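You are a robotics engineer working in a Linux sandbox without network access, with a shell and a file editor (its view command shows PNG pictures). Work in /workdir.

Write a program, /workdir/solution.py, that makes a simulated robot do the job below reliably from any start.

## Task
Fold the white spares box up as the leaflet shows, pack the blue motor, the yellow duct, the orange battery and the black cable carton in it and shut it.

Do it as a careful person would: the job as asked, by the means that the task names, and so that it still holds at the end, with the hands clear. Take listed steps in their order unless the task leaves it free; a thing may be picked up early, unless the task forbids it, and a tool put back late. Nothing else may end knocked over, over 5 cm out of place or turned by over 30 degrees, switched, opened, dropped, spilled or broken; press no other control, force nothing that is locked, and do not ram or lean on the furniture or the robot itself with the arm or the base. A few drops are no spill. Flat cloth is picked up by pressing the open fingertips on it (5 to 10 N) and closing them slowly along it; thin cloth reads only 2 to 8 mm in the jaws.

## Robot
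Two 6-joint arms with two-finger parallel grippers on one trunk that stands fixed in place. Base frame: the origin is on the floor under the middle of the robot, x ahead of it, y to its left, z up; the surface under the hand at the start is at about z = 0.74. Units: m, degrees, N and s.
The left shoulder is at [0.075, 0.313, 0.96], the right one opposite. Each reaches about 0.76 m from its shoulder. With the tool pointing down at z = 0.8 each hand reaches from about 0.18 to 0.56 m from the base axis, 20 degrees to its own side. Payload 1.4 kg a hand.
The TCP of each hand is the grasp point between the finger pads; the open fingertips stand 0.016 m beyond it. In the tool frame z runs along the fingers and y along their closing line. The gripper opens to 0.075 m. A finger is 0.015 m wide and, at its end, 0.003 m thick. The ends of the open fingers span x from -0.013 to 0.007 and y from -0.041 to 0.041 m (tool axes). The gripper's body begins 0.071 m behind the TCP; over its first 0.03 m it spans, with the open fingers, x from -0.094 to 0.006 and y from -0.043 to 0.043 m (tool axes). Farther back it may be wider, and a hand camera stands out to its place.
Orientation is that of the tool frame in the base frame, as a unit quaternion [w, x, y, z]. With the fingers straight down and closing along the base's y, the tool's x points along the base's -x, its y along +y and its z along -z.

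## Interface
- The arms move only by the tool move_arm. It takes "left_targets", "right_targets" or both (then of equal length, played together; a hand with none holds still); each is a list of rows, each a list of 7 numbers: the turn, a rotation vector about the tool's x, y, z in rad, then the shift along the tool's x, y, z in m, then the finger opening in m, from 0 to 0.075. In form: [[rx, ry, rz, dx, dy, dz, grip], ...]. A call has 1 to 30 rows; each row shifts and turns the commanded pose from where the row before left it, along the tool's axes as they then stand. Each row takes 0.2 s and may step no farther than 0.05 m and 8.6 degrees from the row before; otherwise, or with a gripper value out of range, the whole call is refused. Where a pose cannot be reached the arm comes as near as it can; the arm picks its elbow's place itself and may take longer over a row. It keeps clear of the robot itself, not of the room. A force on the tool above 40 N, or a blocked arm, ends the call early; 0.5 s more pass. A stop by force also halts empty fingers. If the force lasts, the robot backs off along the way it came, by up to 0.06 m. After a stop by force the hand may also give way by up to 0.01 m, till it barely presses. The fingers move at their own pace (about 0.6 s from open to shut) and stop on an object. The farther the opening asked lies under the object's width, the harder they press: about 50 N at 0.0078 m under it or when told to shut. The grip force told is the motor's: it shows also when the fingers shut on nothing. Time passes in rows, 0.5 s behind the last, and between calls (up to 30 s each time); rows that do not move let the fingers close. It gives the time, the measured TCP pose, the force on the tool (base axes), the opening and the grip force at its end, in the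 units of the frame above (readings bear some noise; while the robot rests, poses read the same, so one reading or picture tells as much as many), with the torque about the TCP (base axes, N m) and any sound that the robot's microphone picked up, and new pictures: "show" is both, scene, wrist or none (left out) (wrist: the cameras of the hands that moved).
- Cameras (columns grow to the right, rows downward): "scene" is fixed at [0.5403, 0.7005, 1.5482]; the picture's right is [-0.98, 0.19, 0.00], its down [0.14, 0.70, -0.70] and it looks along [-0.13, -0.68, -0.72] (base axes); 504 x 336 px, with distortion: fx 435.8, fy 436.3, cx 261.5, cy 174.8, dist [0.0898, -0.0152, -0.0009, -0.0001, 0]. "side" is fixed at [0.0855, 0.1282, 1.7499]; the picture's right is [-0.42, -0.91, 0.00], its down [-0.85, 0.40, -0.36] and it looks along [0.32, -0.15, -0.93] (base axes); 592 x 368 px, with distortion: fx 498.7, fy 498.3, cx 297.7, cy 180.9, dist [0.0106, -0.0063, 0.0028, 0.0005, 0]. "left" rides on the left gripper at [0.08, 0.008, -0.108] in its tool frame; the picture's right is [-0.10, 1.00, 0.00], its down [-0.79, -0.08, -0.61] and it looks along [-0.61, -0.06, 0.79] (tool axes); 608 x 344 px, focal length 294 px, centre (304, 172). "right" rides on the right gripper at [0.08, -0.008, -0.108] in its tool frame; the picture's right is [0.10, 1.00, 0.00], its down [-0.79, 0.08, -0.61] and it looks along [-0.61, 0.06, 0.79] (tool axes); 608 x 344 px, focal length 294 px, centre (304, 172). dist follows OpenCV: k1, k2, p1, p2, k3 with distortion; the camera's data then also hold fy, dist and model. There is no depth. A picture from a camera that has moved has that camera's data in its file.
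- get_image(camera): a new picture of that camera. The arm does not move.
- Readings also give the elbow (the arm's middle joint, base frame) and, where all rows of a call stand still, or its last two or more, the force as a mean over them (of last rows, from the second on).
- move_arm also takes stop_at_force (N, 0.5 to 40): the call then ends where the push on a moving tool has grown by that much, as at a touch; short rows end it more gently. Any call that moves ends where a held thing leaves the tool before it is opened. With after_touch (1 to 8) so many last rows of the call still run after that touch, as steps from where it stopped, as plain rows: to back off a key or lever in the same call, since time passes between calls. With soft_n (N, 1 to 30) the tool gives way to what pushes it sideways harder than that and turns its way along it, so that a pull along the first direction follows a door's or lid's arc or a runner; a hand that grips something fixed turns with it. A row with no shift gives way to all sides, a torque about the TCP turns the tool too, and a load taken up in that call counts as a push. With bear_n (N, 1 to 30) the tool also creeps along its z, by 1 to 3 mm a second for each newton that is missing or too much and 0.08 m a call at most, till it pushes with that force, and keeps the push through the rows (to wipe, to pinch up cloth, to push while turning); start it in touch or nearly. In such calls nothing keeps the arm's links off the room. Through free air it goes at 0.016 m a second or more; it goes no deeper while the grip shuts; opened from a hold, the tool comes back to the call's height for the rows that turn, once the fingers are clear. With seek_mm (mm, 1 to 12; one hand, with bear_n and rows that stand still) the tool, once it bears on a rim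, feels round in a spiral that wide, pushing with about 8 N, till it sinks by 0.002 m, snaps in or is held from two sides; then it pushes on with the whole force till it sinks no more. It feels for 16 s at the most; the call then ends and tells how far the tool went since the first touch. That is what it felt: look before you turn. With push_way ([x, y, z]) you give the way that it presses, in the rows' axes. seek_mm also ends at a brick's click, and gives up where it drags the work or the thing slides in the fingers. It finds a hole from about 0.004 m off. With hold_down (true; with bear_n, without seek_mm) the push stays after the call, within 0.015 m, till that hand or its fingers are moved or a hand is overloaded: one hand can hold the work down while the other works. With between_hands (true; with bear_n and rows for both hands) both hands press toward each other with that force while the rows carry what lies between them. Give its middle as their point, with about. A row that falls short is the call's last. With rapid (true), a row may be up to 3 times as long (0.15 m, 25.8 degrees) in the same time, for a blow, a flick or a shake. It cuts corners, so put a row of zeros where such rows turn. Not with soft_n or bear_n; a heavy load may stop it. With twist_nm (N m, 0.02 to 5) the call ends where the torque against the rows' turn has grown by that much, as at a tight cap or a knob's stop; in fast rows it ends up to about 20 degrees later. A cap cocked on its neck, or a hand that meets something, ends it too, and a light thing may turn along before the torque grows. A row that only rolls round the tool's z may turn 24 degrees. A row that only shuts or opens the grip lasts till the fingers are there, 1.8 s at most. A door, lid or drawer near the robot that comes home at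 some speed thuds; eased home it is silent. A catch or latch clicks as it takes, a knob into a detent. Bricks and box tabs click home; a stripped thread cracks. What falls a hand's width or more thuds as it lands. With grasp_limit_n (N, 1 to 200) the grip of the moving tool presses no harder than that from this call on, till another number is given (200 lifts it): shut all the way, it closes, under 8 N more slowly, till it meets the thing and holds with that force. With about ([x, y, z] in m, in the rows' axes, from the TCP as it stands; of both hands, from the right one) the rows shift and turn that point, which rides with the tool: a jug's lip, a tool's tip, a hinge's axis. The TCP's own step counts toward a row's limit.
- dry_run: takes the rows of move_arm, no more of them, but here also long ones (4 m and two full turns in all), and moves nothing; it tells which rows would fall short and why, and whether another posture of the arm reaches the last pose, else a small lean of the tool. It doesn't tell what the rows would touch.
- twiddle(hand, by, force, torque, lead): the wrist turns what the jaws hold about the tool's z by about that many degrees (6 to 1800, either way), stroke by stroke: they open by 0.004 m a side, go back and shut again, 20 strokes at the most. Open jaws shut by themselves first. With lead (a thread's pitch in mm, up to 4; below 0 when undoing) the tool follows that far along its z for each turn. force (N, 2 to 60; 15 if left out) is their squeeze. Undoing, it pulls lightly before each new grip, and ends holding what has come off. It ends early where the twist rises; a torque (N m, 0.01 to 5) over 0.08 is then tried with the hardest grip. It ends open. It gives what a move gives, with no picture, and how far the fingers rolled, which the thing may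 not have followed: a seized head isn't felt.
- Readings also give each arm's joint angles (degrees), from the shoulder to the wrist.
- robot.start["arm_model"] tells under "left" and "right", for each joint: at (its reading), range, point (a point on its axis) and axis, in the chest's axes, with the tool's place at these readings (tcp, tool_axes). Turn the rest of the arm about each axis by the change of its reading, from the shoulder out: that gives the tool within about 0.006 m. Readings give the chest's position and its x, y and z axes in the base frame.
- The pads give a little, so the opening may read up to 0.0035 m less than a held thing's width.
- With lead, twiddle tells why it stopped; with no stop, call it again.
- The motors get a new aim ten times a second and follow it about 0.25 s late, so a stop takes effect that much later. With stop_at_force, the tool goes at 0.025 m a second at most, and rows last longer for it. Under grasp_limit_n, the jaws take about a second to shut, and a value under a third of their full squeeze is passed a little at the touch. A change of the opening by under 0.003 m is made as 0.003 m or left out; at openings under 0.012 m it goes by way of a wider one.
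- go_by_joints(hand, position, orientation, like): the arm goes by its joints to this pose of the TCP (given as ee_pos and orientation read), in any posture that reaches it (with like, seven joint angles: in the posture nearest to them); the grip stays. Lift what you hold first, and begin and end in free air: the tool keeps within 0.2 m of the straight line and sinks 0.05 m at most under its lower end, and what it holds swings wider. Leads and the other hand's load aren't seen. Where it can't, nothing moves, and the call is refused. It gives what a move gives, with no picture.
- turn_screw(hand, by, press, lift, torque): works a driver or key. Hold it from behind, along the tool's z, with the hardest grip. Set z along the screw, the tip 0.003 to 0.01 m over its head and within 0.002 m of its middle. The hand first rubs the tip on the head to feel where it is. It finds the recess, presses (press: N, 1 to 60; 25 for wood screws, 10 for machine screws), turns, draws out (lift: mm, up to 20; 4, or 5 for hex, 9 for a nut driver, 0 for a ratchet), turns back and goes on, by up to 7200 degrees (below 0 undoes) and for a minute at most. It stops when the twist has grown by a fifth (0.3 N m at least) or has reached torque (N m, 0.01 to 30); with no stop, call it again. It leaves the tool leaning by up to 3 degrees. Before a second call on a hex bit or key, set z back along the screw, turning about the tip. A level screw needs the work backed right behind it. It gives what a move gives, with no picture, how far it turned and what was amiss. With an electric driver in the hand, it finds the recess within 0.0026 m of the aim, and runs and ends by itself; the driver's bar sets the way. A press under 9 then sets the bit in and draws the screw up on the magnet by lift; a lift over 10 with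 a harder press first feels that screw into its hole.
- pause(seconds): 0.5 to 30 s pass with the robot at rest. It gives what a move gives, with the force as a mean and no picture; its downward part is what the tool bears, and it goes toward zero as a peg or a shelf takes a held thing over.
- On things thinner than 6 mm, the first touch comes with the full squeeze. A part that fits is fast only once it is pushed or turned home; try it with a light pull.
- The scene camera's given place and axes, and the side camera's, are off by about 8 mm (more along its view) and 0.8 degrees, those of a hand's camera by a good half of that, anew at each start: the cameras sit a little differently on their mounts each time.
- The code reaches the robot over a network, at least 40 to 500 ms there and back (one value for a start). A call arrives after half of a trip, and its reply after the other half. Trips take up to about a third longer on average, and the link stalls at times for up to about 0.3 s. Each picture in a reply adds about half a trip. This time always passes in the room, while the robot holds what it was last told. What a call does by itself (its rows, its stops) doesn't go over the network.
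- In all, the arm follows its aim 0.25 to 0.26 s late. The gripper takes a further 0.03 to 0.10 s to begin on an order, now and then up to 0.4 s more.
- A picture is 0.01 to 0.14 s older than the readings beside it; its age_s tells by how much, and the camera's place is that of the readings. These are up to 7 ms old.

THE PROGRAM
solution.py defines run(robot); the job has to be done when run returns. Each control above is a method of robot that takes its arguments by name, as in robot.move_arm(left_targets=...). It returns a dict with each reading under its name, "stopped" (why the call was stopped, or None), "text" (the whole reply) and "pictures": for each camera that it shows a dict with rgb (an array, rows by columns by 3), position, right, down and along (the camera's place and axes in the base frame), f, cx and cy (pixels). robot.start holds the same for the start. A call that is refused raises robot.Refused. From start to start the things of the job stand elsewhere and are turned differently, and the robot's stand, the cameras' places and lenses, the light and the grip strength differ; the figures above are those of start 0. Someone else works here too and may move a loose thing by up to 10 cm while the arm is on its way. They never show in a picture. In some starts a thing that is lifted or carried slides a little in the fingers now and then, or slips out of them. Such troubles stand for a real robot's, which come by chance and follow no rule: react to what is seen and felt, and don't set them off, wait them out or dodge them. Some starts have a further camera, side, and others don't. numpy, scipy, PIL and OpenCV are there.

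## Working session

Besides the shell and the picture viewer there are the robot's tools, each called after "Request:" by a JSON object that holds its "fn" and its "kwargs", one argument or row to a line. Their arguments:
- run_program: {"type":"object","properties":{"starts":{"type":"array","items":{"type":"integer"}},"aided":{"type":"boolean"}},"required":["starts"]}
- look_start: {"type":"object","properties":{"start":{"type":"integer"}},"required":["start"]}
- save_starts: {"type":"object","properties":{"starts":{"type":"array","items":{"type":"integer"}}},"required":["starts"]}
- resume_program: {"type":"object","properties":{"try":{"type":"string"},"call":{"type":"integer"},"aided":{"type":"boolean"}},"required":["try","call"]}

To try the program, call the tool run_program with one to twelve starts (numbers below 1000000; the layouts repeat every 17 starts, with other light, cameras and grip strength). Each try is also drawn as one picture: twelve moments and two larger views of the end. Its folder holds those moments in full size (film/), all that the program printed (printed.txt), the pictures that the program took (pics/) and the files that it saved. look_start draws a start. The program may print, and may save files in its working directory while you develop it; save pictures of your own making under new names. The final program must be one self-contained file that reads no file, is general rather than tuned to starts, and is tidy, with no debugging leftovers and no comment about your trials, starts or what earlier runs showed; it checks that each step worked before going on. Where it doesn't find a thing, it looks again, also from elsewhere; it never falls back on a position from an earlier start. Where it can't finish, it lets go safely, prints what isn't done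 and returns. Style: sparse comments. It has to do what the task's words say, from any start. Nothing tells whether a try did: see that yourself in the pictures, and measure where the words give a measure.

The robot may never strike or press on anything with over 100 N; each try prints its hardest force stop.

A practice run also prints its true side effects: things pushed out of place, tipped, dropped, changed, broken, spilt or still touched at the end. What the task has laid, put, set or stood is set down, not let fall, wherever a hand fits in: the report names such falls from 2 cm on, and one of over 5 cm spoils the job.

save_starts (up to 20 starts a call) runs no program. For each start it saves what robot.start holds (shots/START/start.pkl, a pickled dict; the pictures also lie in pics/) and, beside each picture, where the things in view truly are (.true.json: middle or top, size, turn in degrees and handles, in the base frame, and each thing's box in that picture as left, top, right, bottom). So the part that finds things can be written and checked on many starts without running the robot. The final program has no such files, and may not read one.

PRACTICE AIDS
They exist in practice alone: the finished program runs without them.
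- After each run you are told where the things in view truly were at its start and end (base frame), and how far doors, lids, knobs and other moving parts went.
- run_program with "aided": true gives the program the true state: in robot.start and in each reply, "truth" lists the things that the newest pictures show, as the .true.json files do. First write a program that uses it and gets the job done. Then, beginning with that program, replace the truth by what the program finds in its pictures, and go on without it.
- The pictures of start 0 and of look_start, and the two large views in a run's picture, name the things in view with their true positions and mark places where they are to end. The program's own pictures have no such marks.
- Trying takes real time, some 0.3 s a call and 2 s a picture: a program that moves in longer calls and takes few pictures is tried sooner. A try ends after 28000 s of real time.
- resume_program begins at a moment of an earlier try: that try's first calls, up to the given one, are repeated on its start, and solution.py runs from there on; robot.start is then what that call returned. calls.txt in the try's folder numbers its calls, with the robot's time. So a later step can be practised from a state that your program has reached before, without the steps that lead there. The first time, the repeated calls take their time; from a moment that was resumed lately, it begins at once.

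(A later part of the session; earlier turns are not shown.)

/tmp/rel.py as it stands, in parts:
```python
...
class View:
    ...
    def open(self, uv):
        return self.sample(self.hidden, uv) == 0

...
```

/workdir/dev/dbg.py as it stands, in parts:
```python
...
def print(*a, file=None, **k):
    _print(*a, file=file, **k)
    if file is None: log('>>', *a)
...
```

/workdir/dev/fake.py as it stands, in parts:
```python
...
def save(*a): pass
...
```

```bash
cd /workdir; grep -n "" runs/081_start87/log.txt | tail -90 | cut -c1-220; cat dev/inj.py; cat runs/081_start87/printed.txt | tail -30 | cut -c1-200
```

```text
101:== 876.3 stage 10 pack the black cable carton | cpu 74
102:  876.3 move to [385.  30. -75.] swing (left front wall 1 15)
103:  900.6 look [384.   28.9 -74.6] share 0.62 off [0.3 1.  0.2] 
104:  900.6 pack the black cable carton 1
105:>> Trying to pack the black cable carton: injected drop 130.
106:  925.4 look [384.4  28.6 -74.6] share 0.64 off [0.7 1.3 0.3] 
107:  925.4 move to [385.  58. -75.] swing (left front wall 1 15)
108:  953.4 look [384.2  58.4 -74.8] share 0.62 off [-0.1  1.4  0.1] WT 89/86 IW 90/93
109:  953.4 pack the black cable carton 1
110:  972.1 down [-4.6 -2.  -2. ] 26.5
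111:  976.2 packed [18.5  4.5 89.4]
112:== 976.2 stage 11 pack the orange battery | cpu 83
113:  976.2 pack the orange battery 1
114:  998.2 down [-1.1 -3.4 -2.8] 19.1
115:  1002.1 packed [-18.3   8.4  89.7]
116:== 1002.1 stage 12 pack the yellow duct | cpu 84
117:  1002.1 pack the yellow duct 1
118:>> Trying to pack the yellow duct: injected drop 0.
119:  1034.0 look [386.2  58.  -75. ] share 0.56 off [ 0.8  3.2 -0.1] WT 89/86 IW 90/93
120:  1034.0 pack the yellow duct 1
121:>> Trying to pack the yellow duct: the yellow duct is not where it was.
122:  1050.2 look [385.   58.9 -75. ] share 0.55 off [-0.4  2.3 -0.1] WT 89/86 IW 90/93
123:  1050.2 pack the yellow duct 1
124:  1077.4 down [ 0.4 -2.  -2.1] 51.9
125:  ! 1088.7 heard: thud, thud
126:>> Trying to pack the yellow duct: the yellow duct is not to be seen.
127:  1129.7 look [ 365.4 -293.1  -98.4] share -0.54 off [   3.4 -186.1  -95.5] WT 89/86? IW 90/93?
128:  1134.8 look [ 384.2 -278.   -89.8] share -0.33 off [  21.5 -170.1  -86.9] LB -10/90? RB -10/90? WT 89/86? IW 90/93? BW 33/38? LID -2/5? LW 89/91? RW 80/90? FL 49/55?
129:>> Trying to pack the yellow duct: the box cannot be made out.
130:  1150.9 look [ 370.6 -294.1  -96.5] share -0.45 off [   8.7 -186.8  -93.6] LB -10/90? RB 60/90? WT 89/86? IW 90/93? BW 98/38? LID 60/5? LW 55/91? RW 5/90? FL 28/55?
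131:  1163.8 look [ 383.4 -284.4  -89.9] share -0.28 off [  20.9 -176.5  -87. ] LB 0/90? RB -5/90? WT 89/86? IW 90/93? BW 69/38? LID 80/5? LW 60/91? RW 35/90? FL 63/55?
132:>> Trying to pack the yellow duct: the box cannot be made out.
133:  1180.4 look [ 367.9 -295.7  -96.4] share -0.43 off [   6.  -188.6  -93.6] LB -5/90? RB 34/90? WT 89/86? IW 90/93? BW 107/38? LID 50/5? LW 55/91? RW 93/90? FL 46/55?
134:  1195.1 look [ 383.  -280.9  -90. ] share -0.33 off [  20.4 -173.   -87.1] LB -15/90? RB -9/90? WT 89/86? IW 90/93? BW 27/38? LID 6/5? LW 95/91? RW 79/90? FL 46/55?
135:>> Trying to pack the yellow duct: the box cannot be made out.
136:  1211.0 look [ 383.8 -288.1  -89.7] share -0.39 off [  21.5 -180.2  -86.9] LB 5/90? RB 44/90? WT 89/86? IW 90/93? BW 109/38? LID 60/5? LW 70/91? RW 100/90? FL 101/55?
137:  1228.0 look [ 383.9 -284.1  -89.7] share -0.26 off [  21.5 -176.1  -86.8] LB 0/90? RB -3/90? WT 89/86? IW 90/93? BW 70/38? LID 81/5? LW 93/91? RW 35/90? FL 77/55?
138:>> Trying to pack the yellow duct: the box cannot be made out.
139:  1247.0 look [383.1  26.8 -89.8] share -0.43 off [  5.1 134.3 -86.9] LB 45/90? RB -9/90? WT 89/86? IW 90/93? BW 25/38? LID 67/5? LW 89/91? RW 91/90? FL -37/55?
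140:  1263.1 look [ 383.4 -283.2  -89.8] share -0.31 off [  20.9 -175.3  -87. ] LB 5/90? RB 5/90? WT 89/86? IW 90/93? BW 68/38? LID 82/5? LW 55/91? RW 25/90? FL 36/55?
141:>> Trying to pack the yellow duct: the box cannot be made out.
142:  1280.3 look [382.9  59.8 -89.9] share -0.43 off [  3.3 167.3 -87. ] LB 50/90? RB -3/90? WT 89/86? IW 90/93? BW 72/38? LID 14/5? LW 0/91? RW 76/90? FL -41/55?
143:  1294.1 look [ 383.5 -277.3  -89.8] share -0.29 off [  20.7 -169.4  -86.9] LB 0/90? RB -15/90? WT 89/86? IW 90/93? BW 74/38? LID 74/5? LW 65/91? RW 65/90? FL 73/55?
144:>> Trying to pack the yellow duct: the box cannot be made out.
145:  1311.2 look [ 368.1 -294.3  -96.7] share -0.45 off [   6.2 -187.2  -93.8] LB -10/90? RB 50/90? WT 89/86? IW 90/93? BW 17/38? LID 14/5? LW 14/91? RW 111/90? FL 55/55?
146:  1324.1 look [ 383.7 -283.7  -89.7] share -0.29 off [  21.3 -175.8  -86.8] LB 0/90? RB -9/90? WT 89/86? IW 90/93? BW 66/38? LID 84/5? LW 53/91? RW 40/90? FL 75/55?
147:>> Trying to pack the yellow duct: the box cannot be made out.
148:  1340.6 look [ 371.8 -301.6  -94.5] share -0.40 off [  10.2 -194.3  -91.6] LB 0/90? RB 29/90? WT 89/86? IW 90/93? BW 97/38? LID -5/5? LW 95/91? RW 91/90? FL 41/55?
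149:  1355.4 look [ 383.6 -279.4  -89.9] share -0.32 off [  20.9 -171.5  -87. ] LB 5/90? RB -10/90? WT 89/86? IW 90/93? BW 81/38? LID 67/5? LW 97/91? RW 84/90? FL 96/55?
150:>> Trying to pack the yellow duct: the box cannot be made out.
151:  1374.0 look [ 371.9 -296.   -94.5] share -0.45 off [  10.1 -188.6  -91.6] LB -10/90? RB 47/90? WT 89/86? IW 90/93? BW 31/38? LID -4/5? LW 13/91? RW 15/90? FL 67/55?
152:  1389.7 look [ 383.3 -279.5  -89.7] share -0.29 off [  20.7 -171.6  -86.9] LB 0/90? RB -9/90? WT 89/86? IW 90/93? BW 85/38? LID 59/5? LW 91/91? RW 87/90? FL 72/55?
153:>> Trying to pack the yellow duct: the box cannot be made out.
154:  1406.5 look [ 371.2 -302.5  -95.3] share -0.41 off [   9.7 -195.2  -92.4] LB -10/90? RB 59/90? WT 89/86? IW 90/93? BW 104/38? LID -15/5? LW 101/91? RW 99/90? FL -16/55?
155:  1422.5 look [ 383.5 -277.6  -89.9] share -0.29 off [  20.7 -169.7  -87. ] LB -10/90? RB -11/90? WT 89/86? IW 90/93? BW 35/38? LID 6/5? LW -12/91? RW 17/90? FL 9/55?
156:>> Trying to pack the yellow duct: the box cannot be made out.
157:  1441.1 look [382.8  51.  -75.2] share -0.65 off [  3.6 158.5 -72.3] LB 40/90? RB -21/90? WT 89/86? IW 90/93? BW 37/38? LID 4/5? LW 28/91? RW 91/90? FL 49/55?
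158:  1455.0 look [ 383.8 -287.7  -89.8] share -0.27 off [  21.6 -179.8  -86.9] LB 5/90? RB 55/90? WT 89/86? IW 90/93? BW 69/38? LID 81/5? LW 97/91? RW 9/90? FL 63/55?
159:>> Trying to pack the yellow duct: the box cannot be made out.
160:  1471.8 look [382.1  61.2 -89.8] share -0.44 off [  2.4 168.6 -86.9] LB 55/90? RB -19/90? WT 89/86? IW 90/93? BW 75/38? LID 3/5? LW 6/91? RW 106/90? FL -45/55?
161:  1487.2 look [ 384.3 -280.5  -89.6] share -0.30 off [  21.7 -172.6  -86.8] LB 5/90? RB -11/90? WT 89/86? IW 90/93? BW 82/38? LID 70/5? LW 98/91? RW 40/90? FL 103/55?
162:>> Trying to pack the yellow duct: the box cannot be made out.
163:  1503.5 look [ 365.4 -294.6  -97.4] share -0.43 off [   3.5 -187.6  -94.5] LB -5/90? RB 48/90? WT 89/86? IW 90/93? BW 46/38? LID 100/5? LW 90/91? RW 1/90? FL 76/55?
164:  1518.9 look [ 383.6 -276.6  -89.9] share -0.31 off [  20.8 -168.7  -87.1] LB 0/90? RB -3/90? WT 89/86? IW 90/93? BW 24/38? LID 21/5? LW 4/91? RW 69/90? FL 12/55?
165:>> Trying to pack the yellow duct: the box cannot be made out.
166:  1536.1 look [382.   52.7 -74.9] share -0.61 off [  2.7 160.1 -72. ] LB 45/90? RB -10/90? WT 89/86? IW 90/93? BW 39/38? LID 1/5? LW 92/91? RW 91/90? FL 48/55?
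167:  1552.2 look [ 358.1 -317.  -102.8] share -0.43 off [  -2.7 -210.3  -99.9] LB 0/90? RB -64/90? WT 89/86? IW 90/93? BW 56/38? LID 95/5? LW 60/91? RW 55/90? FL 66/55?
168:>> Trying to pack the yellow duct: the box cannot be made out.
169:  1568.6 look [ 367.2 -292.3  -98.2] share -0.46 off [   5.2 -185.2  -95.3] LB -25/90? RB 7/90? WT 89/86? IW 90/93? BW 47/38? LID 101/5? LW 85/91? RW 83/90? FL 62/55?
170:  1582.6 look [ 383.2 -279.9  -89.8] share -0.24 off [  20.6 -172.   -86.9] LB 5/90? RB -3/90? WT 89/86? IW 90/93? BW 94/38? LID -2/5? LW 95/91? RW 71/90? FL -37/55?
171:>> Trying to pack the yellow duct: the box cannot be made out.
172:  1597.4 look [ 382.2 -299.2  -90.4] share -0.36 off [  20.5 -191.3  -87.6] LB -5/90? RB 34/90? WT 89/86? IW 90/93? BW 115/38? LID -25/5? LW 100/91? RW 77/90? FL -15/55?
173:  1612.4 look [ 383.2 -284.9  -89.9] share -0.24 off [  20.8 -177.   -87. ] LB 93/90? RB -8/90? WT 89/86? IW 90/93? BW 69/38? LID 80/5? LW 92/91? RW 81/90? FL 70/55?
174:>> Trying to pack the yellow duct: the box cannot be made out.
175:  1629.0 look [ 368.1 -302.5  -97. ] share -0.45 off [   6.6 -195.3  -94.1] LB -4/90? RB 35/90? WT 89/86? IW 90/93? BW 85/38? LID 73/5? LW 55/91? RW 5/90? FL 33/55?
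176:  1644.1 look [ 382.  -258.5 -115.3] share -0.53 off [  18.3 -150.7 -112.4] LB -13/90? RB 6/90? WT 89/86? IW 90/93? BW 64/38? LID 94/5? LW 80/91? RW 30/90? FL 77/55?
177:>> Trying to pack the yellow duct: the box cannot be made out.
178:  1661.5 look [ 384.  -290.2  -89.6] share -0.39 off [  21.8 -182.3  -86.8] LB -10/90? RB -62/90? WT 89/86? IW 90/93? BW 110/38? LID 60/5? LW 65/91? RW 10/90? FL 102/55?
179:  1677.0 look [ 383.7 -281.   -89.8] share -0.30 off [  21.1 -173.1  -86.9] LB 0/90? RB -73/90? WT 89/86? IW 90/93? BW 81/38? LID 67/5? LW 95/91? RW 90/90? FL 94/55?
180:>> Trying to pack the yellow duct: the box cannot be made out.
181:  1694.0 look [393.1  53.3 -79.6] share -0.58 off [ 13.8 161.3 -76.8] LB 50/90? RB -19/90? WT 89/86? IW 90/93? BW 36/38? LID 48/5? LW 95/91? RW 22/90? FL 63/55?
182:  1709.0 look [ 383.4 -278.   -89.9] share -0.30 off [  20.6 -170.1  -87. ] LB 5/90? RB -12/90? WT 89/86? IW 90/93? BW 84/38? LID 62/5? LW 95/91? RW 90/90? FL 88/55?
183:>> Trying to pack the yellow duct: the box cannot be made out.
184:  1726.8 look [ 367.2 -294.3  -98.5] share -0.42 off [   5.3 -187.2  -95.6] LB 82/90? RB 33/90? WT 89/86? IW 90/93? BW 93/38? LID 61/5? LW 83/91? RW 85/90? FL 53/55?
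185:  1742.2 look [ 384.2 -285.2  -89.7] share -0.27 off [  21.8 -177.3  -86.8] LB 50/90? RB -8/90? WT 89/86? IW 90/93? BW 69/38? LID 82/5? LW 94/91? RW 83/90? FL 80/55?
186:>> Trying to pack the yellow duct: the box cannot be made out.
187:  1759.8 look [ 371.1 -295.1  -94.9] share -0.40 off [   9.3 -187.8  -92. ] LB -10/90? RB 31/90? WT 89/86? IW 90/93? BW 102/38? LID -12/5? LW 94/91? RW 97/90? FL -19/55?
188:  1775.2 look [ 384.1 -283.8  -89.9] share -0.31 off [  21.6 -175.9  -87. ] LB 5/90? RB -5/90? WT 89/86? IW 90/93? BW 69/38? LID 81/5? LW 35/91? RW 35/90? FL 38/55?
189:>> Trying to pack the yellow duct: the box cannot be made out.
190:>> Not done: pack the yellow duct, pack the blue motor, shut the lid.
import random
_init = Rig.__init__
def _init2(self, robot):
    _init(self, robot); self.eyes.pop('side', None)
    r = random.Random(int(1e4 * abs(sum(robot.start['left_ee_pos']) + 7 * sum(robot.start['right_ee_pos'])) + 1e4 * robot.start['pictures']['scene']['position'][0]))
    DBG['drops'] = {n: r.choice([0, 12, 25, 45, 130]) for n in r.sample(list(KINDS), 2)}
    DBG['front'] = r.choice(['deaf', 'early', '', ''])
    log('inject', DBG['drops'], DBG['front'])
Rig.__init__ = _init2
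_put = put
def put(rig, hand, name, end):
    if not rig.rehearsing and boxed(rig, end) and name in DBG['drops']:
        d = DBG['drops'].pop(name); start = hand.goal.pose
        lift(rig, hand, height=56)
        rig.travel({hand: up(blend(end, start, min(d / np.linalg.norm((end - start)[:3, 3]), 0.9)), 56)})
        rig.squeeze(hand, KINDS[name].size[1] + 8); hand.gap = 0
        raise Trouble(f'injected drop {d}')
    _put(rig, hand, name, end)
_latch = latch
def latch(rig, hand):
    how = '' if rig.rehearsing else DBG.pop('front', '')
    if how == 'early':
        raise Trouble('injected early')
    _latch(rig, hand)
    if how == 'deaf':
        rig.fixed, rig.doubt = (), FRONT + BACK_EARS
Trying to pack the black cable carton: injected drop 130.
Trying to pack the yellow duct: injected drop 0.
Trying to pack the yellow duct: the yellow duct is not where it was.
Trying to pack the yellow duct: the yellow duct is not to be seen.
Trying to pack the yellow duct: the box cannot be made out.
Trying to pack the yellow duct: the box cannot be made out.
Trying to pack the yellow duct: the box cannot be made out.
Trying to pack the yellow duct: the box cannot be made out.
Trying to pack the yellow duct: the box cannot be made out.
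Trying to pack the yellow duct: the box cannot be made out.
Trying to pack the yellow duct: the box cannot be made out.
Trying to pack the yellow duct: the box cannot be made out.
Trying to pack the yellow duct: the box cannot be made out.
Trying to pack the yellow duct: the box cannot be made out.
Trying to pack the yellow duct: the box cannot be made out.
Trying to pack the yellow duct: the box cannot be made out.
Trying to pack the yellow duct: the box cannot be made out.
Trying to pack the yellow duct: the box cannot be made out.
Trying to pack the yellow duct: the box cannot be made out.
Trying to pack the yellow duct: the box cannot be made out.
Trying to pack the yellow duct: the box cannot be made out.
Trying to pack the yellow duct: the box cannot be made out.
Trying to pack the yellow duct: the box cannot be made out.
Trying to pack the yellow duct: the box cannot be made out.
Trying to pack the yellow duct: the box cannot be made out.
Not done: pack the yellow duct, pack the blue motor, shut the lid.
```

```bash
cd /workdir; cat src/b_rig.py; cat dev/dbg.py
```

```text
Way = namedtuple('Way', 'pose grip force torque', defaults=(None, np.zeros(3), np.zeros(3)))


def as_way(way):
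    return way if isinstance(way, Way) else Way(way)


def up(way, height, grip=None):
    way = as_way(way)
    return Way(shift(0, 0, height) @ way.pose, way.grip if grip is None else grip)


def gist(how):
    return [round(v / 12) if isinstance(v, float) else v for v in how if not isinstance(v, (list, np.ndarray))]


def play(force):
    """How far the readings run ahead of a loaded fingertip."""
    return np.array([2.2, 2.2, 0.7]) * force / np.hypot(np.linalg.norm(force), 2.5) + np.array([0.28, 0.28, 0.1]) * force


class Hand:
    """One arm. Its poses are those of the point between the fingertips, as it truly lies."""

    def __init__(self, name, reading):
        self.name = name
        self.side = 1 if name == 'left' else -1
        self.shoulder = SHOULDER * [1, -self.side, 1]
        self.aim = None
        self.read(reading)
        self.mount = inv(links(self.side, self.q)[-1] @ shift(TCP_TO_TIP)) @ lens(reading['pictures'][name])
        self.correct(np.zeros(18))
        self.load = np.zeros((0, 4))
        self.grip = min(self.gap, 75)
        self.rest(self.motors)

    def read(self, reading):
        w, *xyz = reading[self.name + '_orientation']
        R = Rotation.from_quat([*xyz, w]).as_matrix()
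        self.q = self.motors = solve(self.side, frame(R, 1000 * np.array(reading[self.name + '_ee_pos'])))
        if self.aim is not None:
            self.q = self.motors - BACKLASH * np.tanh((self.aim - self.motors) / 0.12)
        self.gap = 1000 * reading[self.name + '_finger_gap']
        self.force = np.array(reading[self.name + '_force'])

    def correct(self, errors):
        """Takes in the joints' offsets and how far the arm's foot and the camera lie off their places."""
        self.offsets = errors[:6] + (0.3, 1.3, 0, 0, 0.3, 0)
        self.foot = shift(self.shoulder) @ nudge(errors[6:12] + (0, 0, 0, 0, -1.1, 0)) @ shift(-self.shoulder)
        self.camera = self.mount @ nudge(errors[12:])

    def rest(self, aim):
        self.aim, self.goal = aim, Way(self.pose(), self.grip)

    def pose(self, q=None):
        q = self.q if q is None else q
        return self.foot @ links(self.side, q + self.offsets + droop(q))[-1] @ shift(TCP_TO_TIP)

    def eye(self, q=None):
        return self.pose(q) @ self.camera

    def body(self, q=None, gap=None):
        q = self.q if q is None else q
        return body([self.foot @ T for T in links(self.side, q + self.offsets + droop(q))], self.gap if gap is None else gap)

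    def told(self, q=None, gap=None):
        """The arm where its aim lies; this is what the robot keeps clear of itself."""
        aim = self.aim if q is None else q + self.aim - self.q
        return np.vstack(body(links(self.side, aim), self.gap if gap is None else gap)[:6])

    def joints(self, pose):
        q = solve(self.side, inv(self.foot) @ pose @ shift(-TCP_TO_TIP)) - self.offsets
        return q - droop(q - droop(q))

    def slack(self, way):
        q = self.joints(way.pose)
        return min(margin(q), margin(q + self.bias(way, q)) + 2) if way.force.any() else margin(q)

    def nearest(self, pose):
        """Joint angles that come near a pose, be it in reach or not."""
        for lean in range(0, 45, 3):
            along = np.cross(pose[:3, 3] - self.shoulder, Z)
            q = self.joints(turn(unit(along), lean, pose[:3, 3]) @ pose)
            if q[2] > LIMITS[2, 0] + 4 and q[3] < LIMITS[3, 1] - 2:
                break
        return np.clip(q, LIMITS[:, 0] + 1.5, LIMITS[:, 1] - 1.5)

    def bias(self, way, q):
        """How far the soft joints' aims must lie off q to press as the way asks."""
        J = jacobian(self.side, q)
        return J.T @ np.r_[way.force, way.torque] / STIFFNESS + np.degrees(np.linalg.solve(J, np.r_[play(way.force), 0, 0, 0]))

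    def touch(self, point=(0, 0, 0)):
        """Where a point of the fingertips lies under the present load."""
        return at(self.pose(), point) - play(self.push())

    def push(self):
        """The force that the fingertips put on the world, from how far the joints have given way."""
        J = jacobian(self.side, self.q)[:3].T / (STIFFNESS * STICK)[:, None]
        return np.linalg.lstsq(J, (self.aim - self.q) / STICK, rcond=None)[0]

    def lead(self, ways):
        """Joint aims that run ahead of the ways by what the joints' friction holds back."""
        last = self.joints(self.goal.pose)
        ahead = np.clip(self.aim - last - self.bias(self.goal, last), -1.5 * STICK, 1.5 * STICK)
        aims = []
        for way in ways:
            q = self.joints(way.pose)
            ahead += np.clip(np.abs(q - last) / 0.25, 0, 1) * (np.sign(q - last) * STICK - ahead)
            aims.append(q + ahead + self.bias(way, q))
            last = q
        return aims

    def trimmed(self):
        """The joint aim that should take out the present error in free air."""
        error = self.joints(self.goal.pose) - self.q
        sign = np.sign(error)
        ahead = sign * np.clip(sign * (self.aim - self.q), 0.8 * STICK, 2.5 * STICK)
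        return np.where(np.abs(error) > 0.08, self.q + error + ahead, self.aim)

    def step(self, aim):
        return inv(links(self.side, self.aim)[-1]) @ links(self.side, aim)[-1]

    def row(self, aim, grip):
        aim = np.clip(aim, LIMITS[:, 0] + 0.1, LIMITS[:, 1] - 0.1)
        step, self.aim, self.grip = self.step(aim), aim, grip
        return [round(float(v), 7) for v in (*np.radians(spin(step)), *step[:3, 3] / 1000, np.clip(grip, 0, 75) / 1000)]


class Rig:
    """The robot, with what it knows of the room, the box and the parts."""

    def __init__(self, robot):
        self.robot, self.reply = robot, robot.start
        self.left, self.right = self.hands = [Hand(name, robot.start) for name in ('left', 'right')]
        self.eyes = {name: lens(picture) for name, picture in robot.start['pictures'].items() if name not in ('left', 'right')}
        self.room = self.box = None
        self.parts, self.packed, self.held = {}, {}, None
        self.stage, self.tidy = 0, False
        self.doubt, self.fixed, self.heard = (), (), ''
        self.rehearsing, self.ease, self.swept = False, 1, []
        self.failed, self.tried = [], []

    def other(self, hand):
        return self.left if hand is self.right else self.right

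    def facing(self, crease):
        """The hand on whose side a panel lies."""
        return self.left if crease[1, 1] > 0 else self.right

    def take(self, reply):
        for hand in self.hands:
            hand.read(reply)
        self.heard += ' '.join(re.findall(r'heard.*', reply['text']))
        self.reply = reply
        debug(self)
        return reply

    def pause(self, seconds):
        if not self.rehearsing:
            self.take(self.robot.pause(seconds=seconds))

    def view(self, name, picture=None):
        picture = picture or self.robot.get_image(camera=name)['pictures'][name]
        hand = next((h for h in self.hands if h.name == name), None)
        view = View(name, picture, hand.eye() if hand else self.eyes[name])
        view.hand, view.q = hand, hand and hand.q
        view.arms = [(h, h.q, h.gap) for h in self.hands]
        view.hide()
        return view

    def send(self, steps, jolts=0, **options):
        """Plays steps of {hand: (joint aim, grip)}. A stop drops both hands' aims; after a jolt they are taken up again."""
        while steps:
            moving = list(steps[0])
            rows, sent = {h: [] for h in moving}, [{h: (h.aim, h.grip) for h in self.hands}]
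            while steps and len(sent) <= 30 and list(steps[0]) == moving:
                gone = [h.step(steps[0][h][0]) for h in moving]
                parts = 1 + int(max(max(np.linalg.norm(T[:3, 3]) / 48, np.linalg.norm(spin(T)) / 8.3) for T in gone))
                step = steps.pop(0) if parts == 1 else {h: (h.aim + (q - h.aim) / parts, g) for h, (q, g) in steps[0].items()}
                for h in moving:
                    rows[h].append(h.row(*step[h]))
                sent.append(sent[-1] | step)
            try:
                reply = self.take(self.robot.move_arm(**{h.name + '_targets': rows[h] for h in moving}, show='none', **options))
            except self.robot.Refused as refusal:
                for h in moving:
                    h.aim, h.grip = sent[0][h]
                raise Trouble(str(refusal))
            if reply['stopped'] or 'now the measured' in reply['text']:
                row = re.search(r'row (\d+)', reply['stopped'] or '')
                for h in self.hands:
                    h.aim = h.motors
                if not jolts:
                    raise Trouble(reply['stopped'] or 'the arm was stopped')
                jolts, row = jolts - 1, int(row[1]) if row else len(sent)
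                steps = [{h: (h.aim + t * (q - h.aim), g) for h, (q, g) in sent[row - 1].items()}
                         for t in np.linspace(0, 1, 11)[1:]] + sent[row:] + steps
            elif short := re.search(r'out of reach.*?row (\d+)', reply['text']):
                for h in moving:
                    h.aim, h.grip = sent[int(short[1]) - 1][h]
                raise Trouble('the arm fell short')

    def anchor(self, hand):
        """Sets a hand's aim where the hand is, whatever has become of the aim."""
        q = np.clip(hand.motors, LIMITS[:, 0] + 2, LIMITS[:, 1] - 2)
        pose = links(hand.side, q)[-1]
        with suppress(self.robot.Refused):
            self.take(self.robot.go_by_joints(hand=hand.name, position=(pose[:3, 3] / 1000).tolist(), like=list(self.reply[hand.name + '_joint angles']),
                                              orientation=np.roll(Rotation.from_matrix(pose[:3, :3]).as_quat(), 1).tolist()))
            hand.aim = q
        hand.rest(hand.aim)

    def move(self, paths, speed=120):
        """Plays ways for one hand or, in step, for both."""
        ways = {h: [h.goal] for h in paths}
        for step in zip(*paths.values()):
            ends, count = dict(zip(paths, map(as_way, step))), 1
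            for h, b in ends.items():
                a = ways[h][-1]
                b = ends[h] = b._replace(grip=a.grip if b.grip is None else b.grip)
                gone = inv(a.pose) @ b.pose
                far = np.linalg.norm(gone[:3, 3]) + 2.5 * np.linalg.norm(b.force - a.force)
                count = max(count, far / (0.2 * speed), abs(b.grip - a.grip) / max(0.2 * speed, 12),
                            np.linalg.norm(spin(gone)) / min(7, 0.12 * speed))
            count = int(np.ceil(count / (6 if self.rehearsing else 1) - 0.05))
            for h, b in ends.items():
                a = ways[h][-1]
                ways[h] += [Way(blend(a.pose, b.pose, t), *(u + t * (v - u) for u, v in zip(a[1:], b[1:])))
                            for t in np.arange(1, count + 1) / count]
        for h, path in ways.items():
            self.need(min(map(h.slack, path[1:])) / 5, f'the {h.name} hand cannot reach so far')
        if self.rehearsing:
            for step in list(zip(*ways.values()))[1:]:
                self.imagine(dict(zip(paths, step)))
        else:
            aims = [zip(h.lead(path[1:]), [way.grip for way in path[1:]]) for h, path in ways.items()]
            pressing = any(way.force.any() or way.torque.any() for path in ways.values() for way in path)
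            self.send([dict(zip(paths, step)) for step in zip(*aims)], jolts=3 if pressing else 0)
        for h in paths:
            h.goal = ways[h][-1]

    def settle(self, *hands, within=1.5):
        for _ in range(0 if self.rehearsing else 4):
            off = [h for h in hands if np.linalg.norm((h.pose() - h.goal.pose)[:3, 3]) > within]
            if off:
                self.send([{h: (h.trimmed(), h.grip) for h in off}])

    def squeeze(self, hand, grip, limit=200):
        if not self.rehearsing:
            self.send([{hand: (hand.aim, grip)}], jolts=3, grasp_limit_n=limit)
        hand.goal = hand.goal._replace(grip=grip)

    def clearance(self, postures, working=False):
        """The least room round hands in these (joint angles, opening); working fingers may touch the box and the table."""
        bodies = {h: np.vstack(h.body(*postures.get(h, ()))[:6]) for h in self.hands}
        told = {h: h.told(*postures.get(h, ())) for h in self.hands}
        apart = between(*(balls[2 * len(FINGER):] * (1, 1, 1, 1.2) for balls in told.values()))
        gaps = [between(*bodies.values()) + 8, max(apart, 4.6 + 0.07 * apart)]
        for h in postures:
            gaps.append((from_trunk(told[h][:, :3]) - told[h][:, 3]).min() - 13)
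            balls = np.r_[np.c_[at(h.pose(postures[h][0]), h.load[:, :3]), h.load[:, 3]], bodies[h]]
            gaps.append(self.room_round(balls))
            balls = balls[len(h.load) + 2 * len(FINGER):] if working else balls
            heights = balls[:, 2] - TABLE - (0 if self.room else 70)
            if self.box:
                heights = np.minimum(heights, self.box.distance(balls[:, :3], self.doubt if working else ()))
            gaps.append((heights - balls[:, 3]).min())
        return min(gaps)

    def room_round(self, balls):
        points = balls[:, :3]
        apart = [from_trunk(points)]
        apart += [thing.distance(points) for name, thing in [('', self.room), *self.parts.items()] if thing and name != self.held]
        if self.rehearsing:
            self.swept = [*self.swept, balls[balls[:, 2] - balls[:, 3] < TABLE + 40]]
        return (np.min(apart, axis=0) - balls[:, 3]).min()

    def need(self, ease, what):
        """Ease is 1 for ample room and 0 for none; a rehearsal asks for some to spare."""
        self.ease = min(self.ease, ease)
        if ease < (0.2 if self.rehearsing else 0):
            raise Trouble(what)

    def expect(self, fact, what):
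        if not (fact or self.rehearsing):
            raise Trouble(what)

    def imagine(self, ways):
        for h, way in ways.items():
            h.q, h.gap = h.joints(way.pose), way.grip
            h.aim = h.q + h.bias(way, h.q) if way.force.any() else h.q
            self.need(way.pose[2, 3] > TABLE + 6 or self.room.bears(way.pose[:3, 3]), 'a finger would miss the table')
        self.need(self.clearance({h: (h.q, h.gap) for h in ways}, working=True) / 15, 'an arm would come too near something')

    def rehearse(self, skill, *how):
        """Goes through a skill in thought only; gives its ease and what it would sweep over."""
        kept = [(thing, copy(vars(thing))) for thing in (self, *self.hands)]
        self.rehearsing, self.ease, self.swept = True, 1, []
        self.parts, self.packed = copy(self.parts), copy(self.packed)
        try:
            skill(self, *how)
            return self.ease, self.swept
        except Trouble as trouble:
            WHY.append(str(trouble))
            return 0, self.swept
        finally:
            for thing, state in kept:
                vars(thing).update(state)

    def choose(self, skill, ways):
        """The first way in which a skill would go with ease, else the easiest, else None."""
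        best, most, wanted = None, 0, 0.85
        for how in ways:
            trust = 0.3 ** self.failed.count(gist(how))
            ease = trust > most and trust * self.rehearse(skill, *how)[0]
            if ease > most:
                best, most = how, ease
            wanted -= 0.05 if ease and trust == 1 else 0.005 * bool(most)
            if most >= wanted:
                break
        return best

    def do(self, skill, ways=((),)):
        how = self.choose(skill, ways)
        if how is None:
            raise Trouble(f'there is no room to {skill.__name__.replace("_", " ")}')
        self.attempt(skill, how)

    def attempt(self, skill, how):
        """A way that goes wrong is noted, so that another is preferred next time."""
        try:
            skill(self, *how)
        except Trouble:
            self.failed = self.failed + [gist(how)]
            raise

    def route(self, ends, height):
        """Joint angles and openings that take the hands up to a height, over and down to their ends, if all is clear."""
        corners = {}
        for h, end in ends.items():
            high = [h.nearest(up(T, TABLE + height - T[2, 3]).pose) if T[2, 3] < TABLE + height else h.joints(T)
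                    for T in (h.goal.pose, end.pose)]
            grips = 2 * [h.goal.grip] + 2 * [h.goal.grip if end.grip is None else end.grip]
            corners[h] = np.c_[[h.joints(h.goal.pose), *high, h.joints(end.pose)], grips]
        path = [{h: c[0] for h, c in corners.items()}]
        for leg in range(3):
            gone = [inv(h.pose(c[leg, :6])) @ h.pose(c[leg + 1, :6]) for h, c in corners.items()]
            count = max(max(np.linalg.norm(T[:3, 3]) / 40, np.linalg.norm(spin(T)) / 6.3) for T in gone)
            count = 2 * int(np.ceil(count - 0.02) + (leg == 1))
            path += [{h: c[leg] + (c[leg + 1] - c[leg]) * (i + 1) / count for h, c in corners.items()} for i in range(count)]
        room = lambda i: self.clearance({h: (v[:6], v[6]) for h, v in path[i].items()})
        first, last = room(0), room(-1)
        for i in np.random.default_rng(0).permutation(len(path)):
            if room(i) < min(12, first - 2 + 3 * i, last - 2 + 3 * (len(path) - 1 - i)):
                return None
        return {h: [Way(h.pose(step[h][:6]), step[h][6]) for step in path[2::2]] for h in ends}

    def travel(self, ends):
        """Takes hands through free air."""
        ends = {h: as_way(end) for h, end in ends.items()}
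        for h, end in ends.items():
            self.need(h.slack(end) / 5, f'the {h.name} hand cannot reach so far')
        if self.rehearsing:
            self.imagine({h: end._replace(grip=h.goal.grip if end.grip is None else end.grip) for h, end in ends.items()})
            for h, end in ends.items():
                h.goal = Way(end.pose, h.gap)
            return
        for h in ends:
            if np.abs(h.aim - h.motors).max() > 2.5:
                NOTE(self, 'ADRIFT', h, h.aim - h.motors)
                self.anchor(h)
        for height in (0, 66, 80, 100, 130, 160, 200, 240, 280):
            route = self.route(ends, height)
            if route:
                return self.move(route, 240)
        if len(ends) == 1:
            raise Trouble('there is no free way for the hand')
        for h in sorted(ends, key=lambda h: h.side * (h.goal.pose - ends[h].pose)[1, 3]):
            self.travel({h: ends[h]})

import pickle, os, sys, glob, time as _time
np.set_printoptions(precision=1, suppress=True, linewidth=200)
PARTS_ = ['left side', 'right side', 'left front ear', 'right front ear', 'left back ear', 'right back ear', 'front wall', 'wall top', 'inner wall', 'back wall', 'lid', 'left lid wing', 'right lid wing', 'lid flap']
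MINE = {p: p.replace('lid wing', 'wing').replace('lid flap', 'flap') for p in PARTS_}
SHORT = dict(zip(MINE.values(), 'LS RS LF RF LB RB FW WT IW BW LID LW RW FL'.split()))
TRUTH = {}; WHY = []; SCORES = {}; ROUGH = {}; STEPS = []; DBG = dict(calls=0, log=None, cheat=False)
def log(*a):
    if DBG['log'] is None: DBG['log'] = open('log.txt', 'w', buffering=1)
    print(*a, file=DBG['log'])
_print = print
def print(*a, file=None, **k):
    _print(*a, file=file, **k)
    if file is None: log('>>', *a)
def note(reply):
    for t in reply.get('truth') or []: TRUTH[t['name']] = dict(t, when=reply['time'])
def debug(rig):
    r = rig.reply; note(r)
    for line in r['text'].splitlines():
        if not re.match(r'(time|(left|right)_[a-z_ ]*|(left|right) joints allow[^:]*|chest \w+|stopped[^:]*|stops so far):', line) and 'mean' not in line[:60]: log('  !', r['time'], line[:260])
    if r['stopped']: log("  ! stopped", r['time'], r["stopped"][:120])
def angles():
    return {MINE[p]: TRUTH['white spares box ' + p]['now'] for p in PARTS_ if 'white spares box ' + p in TRUTH}
def true_box():
    b = TRUTH['white spares box']
    return Box(spot(b['centre'][0] * 1000, b['centre'][1] * 1000, b['yaw']), angles())
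def pack_views(views):
    return [(v.name, v.picture, [(q, g) for h, q, g in v.arms]) for v in views]
def fmt(v):
    if isinstance(v, Hand): return v.name
    if isinstance(v, (tuple, list)): return '(' + ' '.join(map(fmt, v)) + ')'
    if isinstance(v, (float, np.floating)): return f'{v:.2f}' if abs(v) <= 1 else f'{v:.1f}'
    return str(v)
def NOTE(rig, label, *values):
    if not rig.rehearsing: log(' ', rig.reply['time'], label, *map(fmt, values))
def PRESSED(rig, presses):
    if not rig.rehearsing: NOTE(rig, 'pressed', *[h.touch() - w.pose[:3, 3] for h, w in presses.items()])
class _P(pickle.Pickler):
    def persistent_id(s, o):
        if o is DBG.get('robot'): return 'robot'
        if isinstance(o, type) and globals().get(o.__name__) is o and o.__name__ in ('Rig', 'Hand', 'Way', 'Box', 'Room', 'Part', 'View'): return o.__name__
class _U(pickle.Unpickler):
    def persistent_load(s, k): return DBG.get('robot') if k == 'robot' else globals()[k]
def save(name, thing):
    with open(name, 'wb') as f: _P(f).dump(thing)
def load(name):
    with open(name, 'rb') as f: return _U(f).load()
def key(r): return '%07.1f_%d' % (r['time'], round(1e4 * sum(r['left_ee_pos']) + 3e4 * sum(r['right_ee_pos'])))
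def SURVEY(rig, views):
    save('survey.pkl', dict(start=rig.robot.start, views=pack_views(views), truth=TRUTH))
def MARK(rig):
    if rig.stage:
        save(f'state_{key(rig.reply)}.pkl', (rig, TRUTH))
        if DBG.get('stage') != rig.stage: log('==', rig.reply['time'], 'stage', rig.stage, JOB[rig.stage].what, '| cpu', round(_time.process_time()))
        if rig.stage == 1 and 'white spares box' in TRUTH and DBG.get('stage') != 1:
            DBG['gauge'] = rig.gauge = rig.box.pose @ inv(true_box().pose)
            log('  box', where(rig.box.pose), 'off', where(rig.box.pose) - where(true_box().pose), 'near/right', rig.room.near, rig.room.right, SCORES)
            for n, p in rig.parts.items():
                if n in TRUTH: log('  ', n, where(p.pose), 'off', p.pose[:2, 3] - at(rig.gauge, 1000 * np.array(TRUTH[n]['centre']))[:2], 0 if p.round else round(wrap(where(p.pose)[2] - TRUTH[n]['yaw'], 180)))
        DBG['stage'] = rig.stage
        if rig.stage >= DBG.get('stop', 99): raise SystemExit
def RESUMED(robot):
    DBG['robot'] = robot; note(robot.start)
    if robot.start['time'] > 0:
        rig, truth = load(min(sorted(glob.glob('/workdir/runs/*/state_*_*.pkl'))[::-1], key=lambda f: np.abs(np.array(f[:-4].split('_')[-2:], float) - np.array(key(robot.start).split('_'), float)) @ (20, 1))); TRUTH.update(truth); DBG['stage'] = -1; rig.fixed = getattr(rig, 'fixed', ROLLED if rig.stage > 5 else ())
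    else:
        rig = Rig(robot); rig.reply = robot.start
    return rig
def LOOKED(rig, views, guess, box, share):
    t = rig.reply['time']
    for v in views: note(dict(truth=getattr(v, 'truth', None), time=t))
    rig.swept = []
    save('look_%07.1f.pkl' % t, (rig, pack_views(views), guess, box, TRUTH))
    text = f'  {t} look {where(box.pose)} share {share:.2f}'
    if 'white spares box' in TRUTH and hasattr(rig, 'gauge'):
        true = true_box(); true = true.moved(rig.gauge @ true.pose); a = angles()
        fresh = lambda n: any(TRUTH.get('white spares box ' + p, {}).get('when', -9) >= t - 0.1 for p in PARTS_ if MINE[p] == n)
        text += f' off {where(inv(true.pose) @ box.pose)} ' + ' '.join(f'{SHORT[n]} {box.angles[n]:.0f}/{a.get(n, np.nan):.0f}' + '?' * (not fresh(n)) for n in box.angles if n in rig.doubt or abs(box.angles[n] - a.get(n, 0)) > 3)
        if DBG['cheat'] and (np.abs(where(inv(true.pose) @ box.pose)).max() > 4 or any(fresh(n) and abs(box.angles[n] - a[n]) > 4 for n in a)):
            box = (true if np.abs(where(inv(true.pose) @ box.pose)).max() > 4 else box).bent(box.angles | {n: a[n] for n in a if fresh(n)}); text += ' CHEAT'
    else:
        text += ' ' + ' '.join(f'{SHORT[n]} {box.angles[n]:.0f}' for n in box.angles if n in rig.doubt or abs(box.angles[n] - guess.angles[n]) > 3)
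    log(text)
    return box
def PEEKED(rig, views):
    t = rig.reply['time']; rig.swept = []
    save('peek_%07.1f.pkl' % t, (rig, pack_views(views), rig.box, rig.box, TRUTH))
    if 'white spares box' in TRUTH and hasattr(rig, 'gauge'):
        off = where(inv(rig.gauge @ true_box().pose) @ rig.box.pose)
        if np.abs(off).max() > 4: log('  ', t, 'PEEK box off', off)
_view = Rig.view
def _view_with_truth(self, name, picture=None):
    if picture is None:
        r = self.robot.get_image(camera=name); note(dict(r, time=self.reply['time'])); picture = r['pictures'][name]
    return _view(self, name, picture)
Rig.view = _view_with_truth
_run = run
def run(robot):
    try: _run(robot)
    except SystemExit: print('debug stop')
    except Exception:
        import traceback; log(traceback.format_exc()); raise
_debug, _send = debug, Rig.send
def debug(rig):
    _debug(rig)
    if DBG.get('trace'):
        a = angles(); b = TRUTH['white spares box']
        log('     ', rig.reply['time'], [round(1000 * v) for v in b['centre']], b['yaw'], b['tilt'], *[f'{SHORT[n]}={a[n]:.1f}' for n in NAMES if n in a and SHORT[n] in DBG['trace'].split() and TRUTH['white spares box ' + next(p for p in PARTS_ if MINE[p] == n)]['when'] == rig.reply['time']], *[h.push() for h in rig.hands if h.name in DBG['trace']])
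def _split_send(self, steps, jolts=0, **options):
    n = DBG.get('split') or 10 ** 6
    for i in range(0, len(steps), n): _send(self, steps[i:i + n], jolts, **options)
Rig.send = _split_send
_MARK = MARK
def MARK(rig):
    _MARK(rig); DBG['marks'] = DBG.get('marks', 0) + 1
    if DBG['marks'] > DBG.get('most', 999): raise SystemExit
```

```bash
cd /workdir; awk '$0 ~ /t *=? *10[5-9][0-9]/ || /10[6-9][0-9]\.[0-9]/' runs/081_start87/calls.txt | cut -c1-200 | head -40; ls runs/081_start87/pics | tail -400 | head -5; ls runs/081_start87/film
```

```text
737 1060.1 s move_arm
738 1065.8 s move_arm
739 1067.1 s move_arm
740 1071.2 s move_arm
741 1072.1 s move_arm
742 1073.1 s move_arm
743 1074.0 s move_arm
744 1074.9 s move_arm
745 1076.2 s move_arm
746 1077.4 s move_arm
747 1078.6 s move_arm
748 1080.0 s move_arm
749 1081.5 s move_arm
750 1082.7 s pause
751 1082.9 s get_image
752 1083.3 s get_image
753 1088.7 s move_arm
754 1089.9 s pause
755 1090.1 s get_image
756 1090.5 s get_image
757 1093.2 s move_arm
758 1094.4 s pause
759 1094.6 s get_image
760 1095.0 s get_image
761 1098.0 s move_arm
762 1099.2 s pause
763 1099.5 s get_image
764 1099.8 s get_image
405_left.json
405_left.png
406_right.json
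406_right.png
425_scene.json
00_0s.png
01_755s.png
02_976s.png
03_1120s.png
04_1211s.png
05_1374s.png
06_1441s.png
07_1536s.png
08_1598s.png
09_1694s.png
10_1742s.png
11_1791s.png
```

```bash
cd /workdir; ls runs/081_start87/pics | grep -E '^(7[2-6][0-9])_.*png'; python3 - <<'E'
from PIL import Image
import glob
fs=sorted(f for f in glob.glob('/workdir/runs/081_start87/pics/*.png') if 715<=int(f.split('/')[-1].split('_')[0])<=757)
print(fs)
ims=[Image.open(f).resize((608,380)) for f in fs[-8:]]
W=Image.new('RGB',(608*2,380*((len(ims)+1)//2)))
for i,m in enumerate(ims): W.paste(m,(608*(i%2),380*(i//2)))
W.save('v/a.png')
E
```

```text
725_scene.png
726_right.png
729_scene.png
730_left.png
747_scene.png
748_left.png
749_right.png
751_scene.png
752_right.png
755_scene.png
756_left.png
761_scene.png
762_left.png
763_right.png
766_scene.png
767_right.png
['/workdir/runs/081_start87/pics/725_scene.png', '/workdir/runs/081_start87/pics/726_right.png', '/workdir/runs/081_start87/pics/729_scene.png', '/workdir/runs/081_start87/pics/730_left.png', '/workdir/runs/081_start87/pics/747_scene.png', '/workdir/runs/081_start87/pics/748_left.png', '/workdir/runs/081_start87/pics/749_right.png', '/workdir/runs/081_start87/pics/751_scene.png', '/workdir/runs/081_start87/pics/752_right.png', '/workdir/runs/081_start87/pics/755_scene.png', '/workdir/runs/081_start87/pics/756_left.png']
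```

View /workdir/v/a.png

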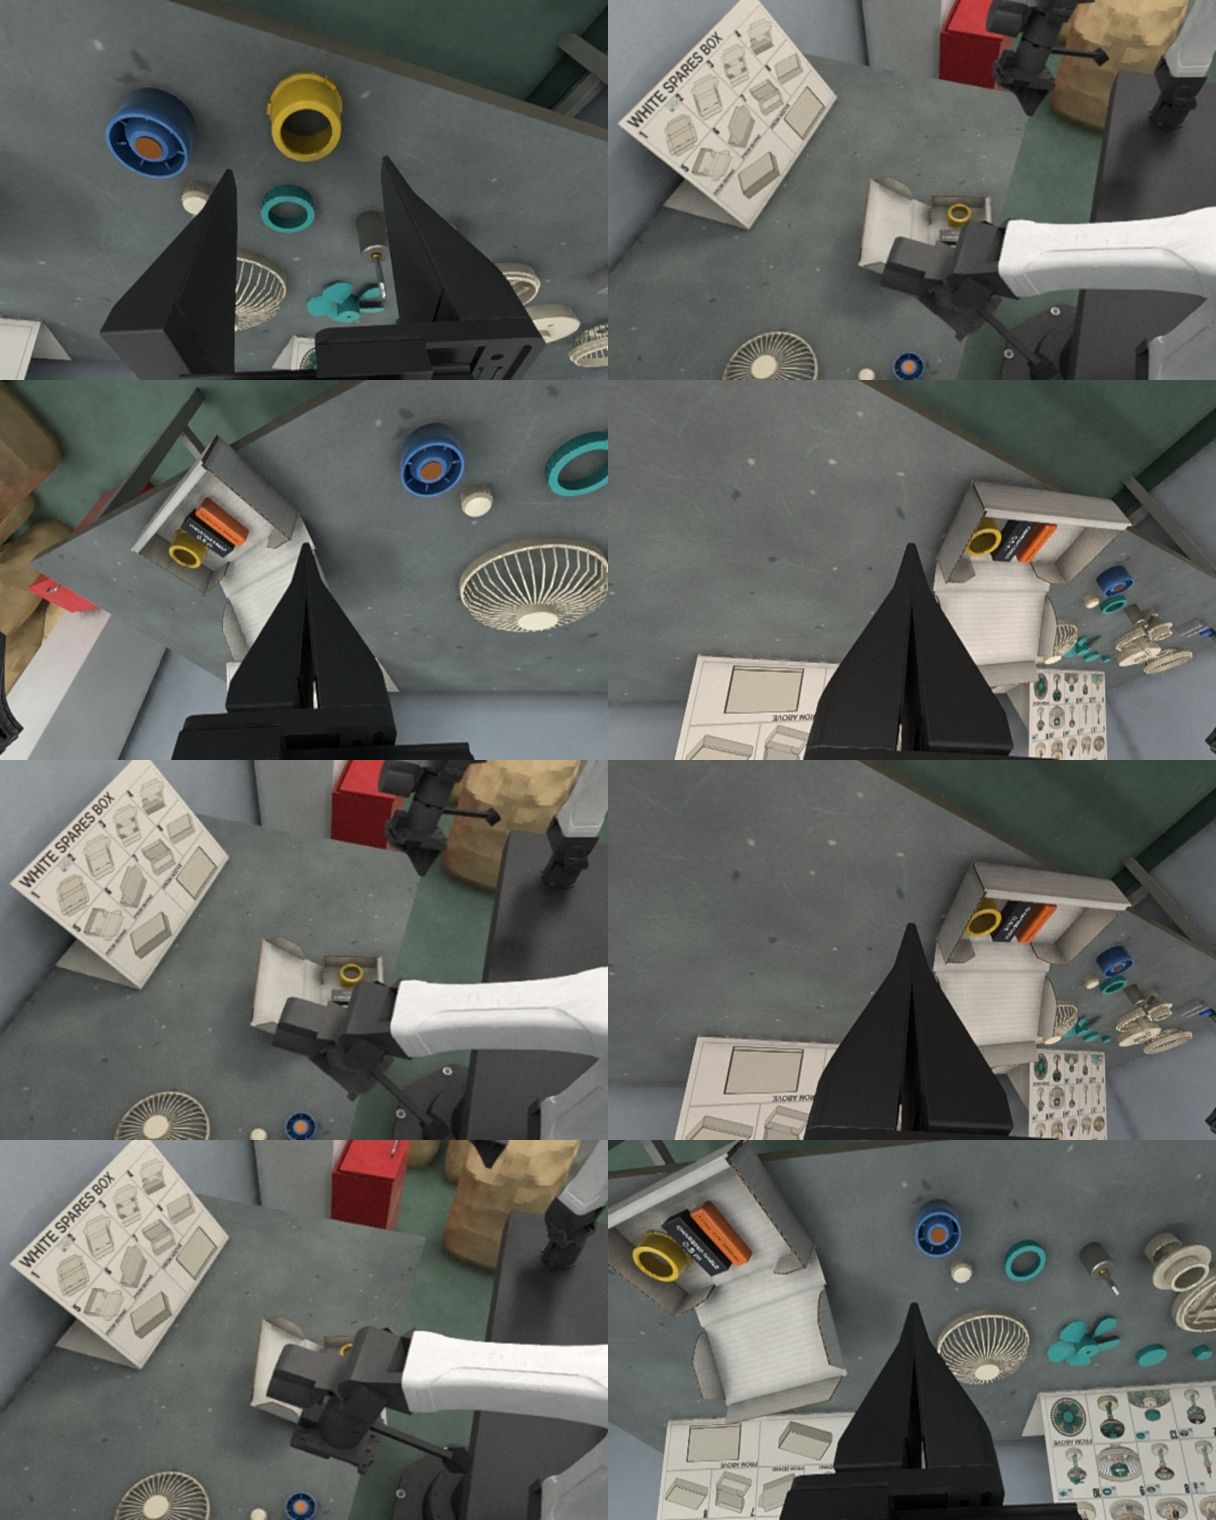

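```bash
cd /workdir; python3 - <<'E'
from PIL import Image
import glob
fs=sorted(f for f in glob.glob('/workdir/runs/081_start87/pics/*.png') if 762<=int(f.split('/')[-1].split('_')[0])<=800)
print([f.split('/')[-1] for f in fs])
ims=[Image.open(f).resize((500,312)) for f in fs[:9]]
W=Image.new('RGB',(500*3,312*((len(ims)+2)//3)))
for i,m in enumerate(ims): W.paste(m,(500*(i%3),312*(i//3)))
W.save('v/a.png')
E
```

```text
['762_left.png', '763_right.png', '766_scene.png', '767_right.png', '783_scene.png', '784_right.png', '787_scene.png', '788_left.png', '791_scene.png', '792_right.png', '795_scene.png', '796_left.png', '799_scene.png', '800_right.png']
```

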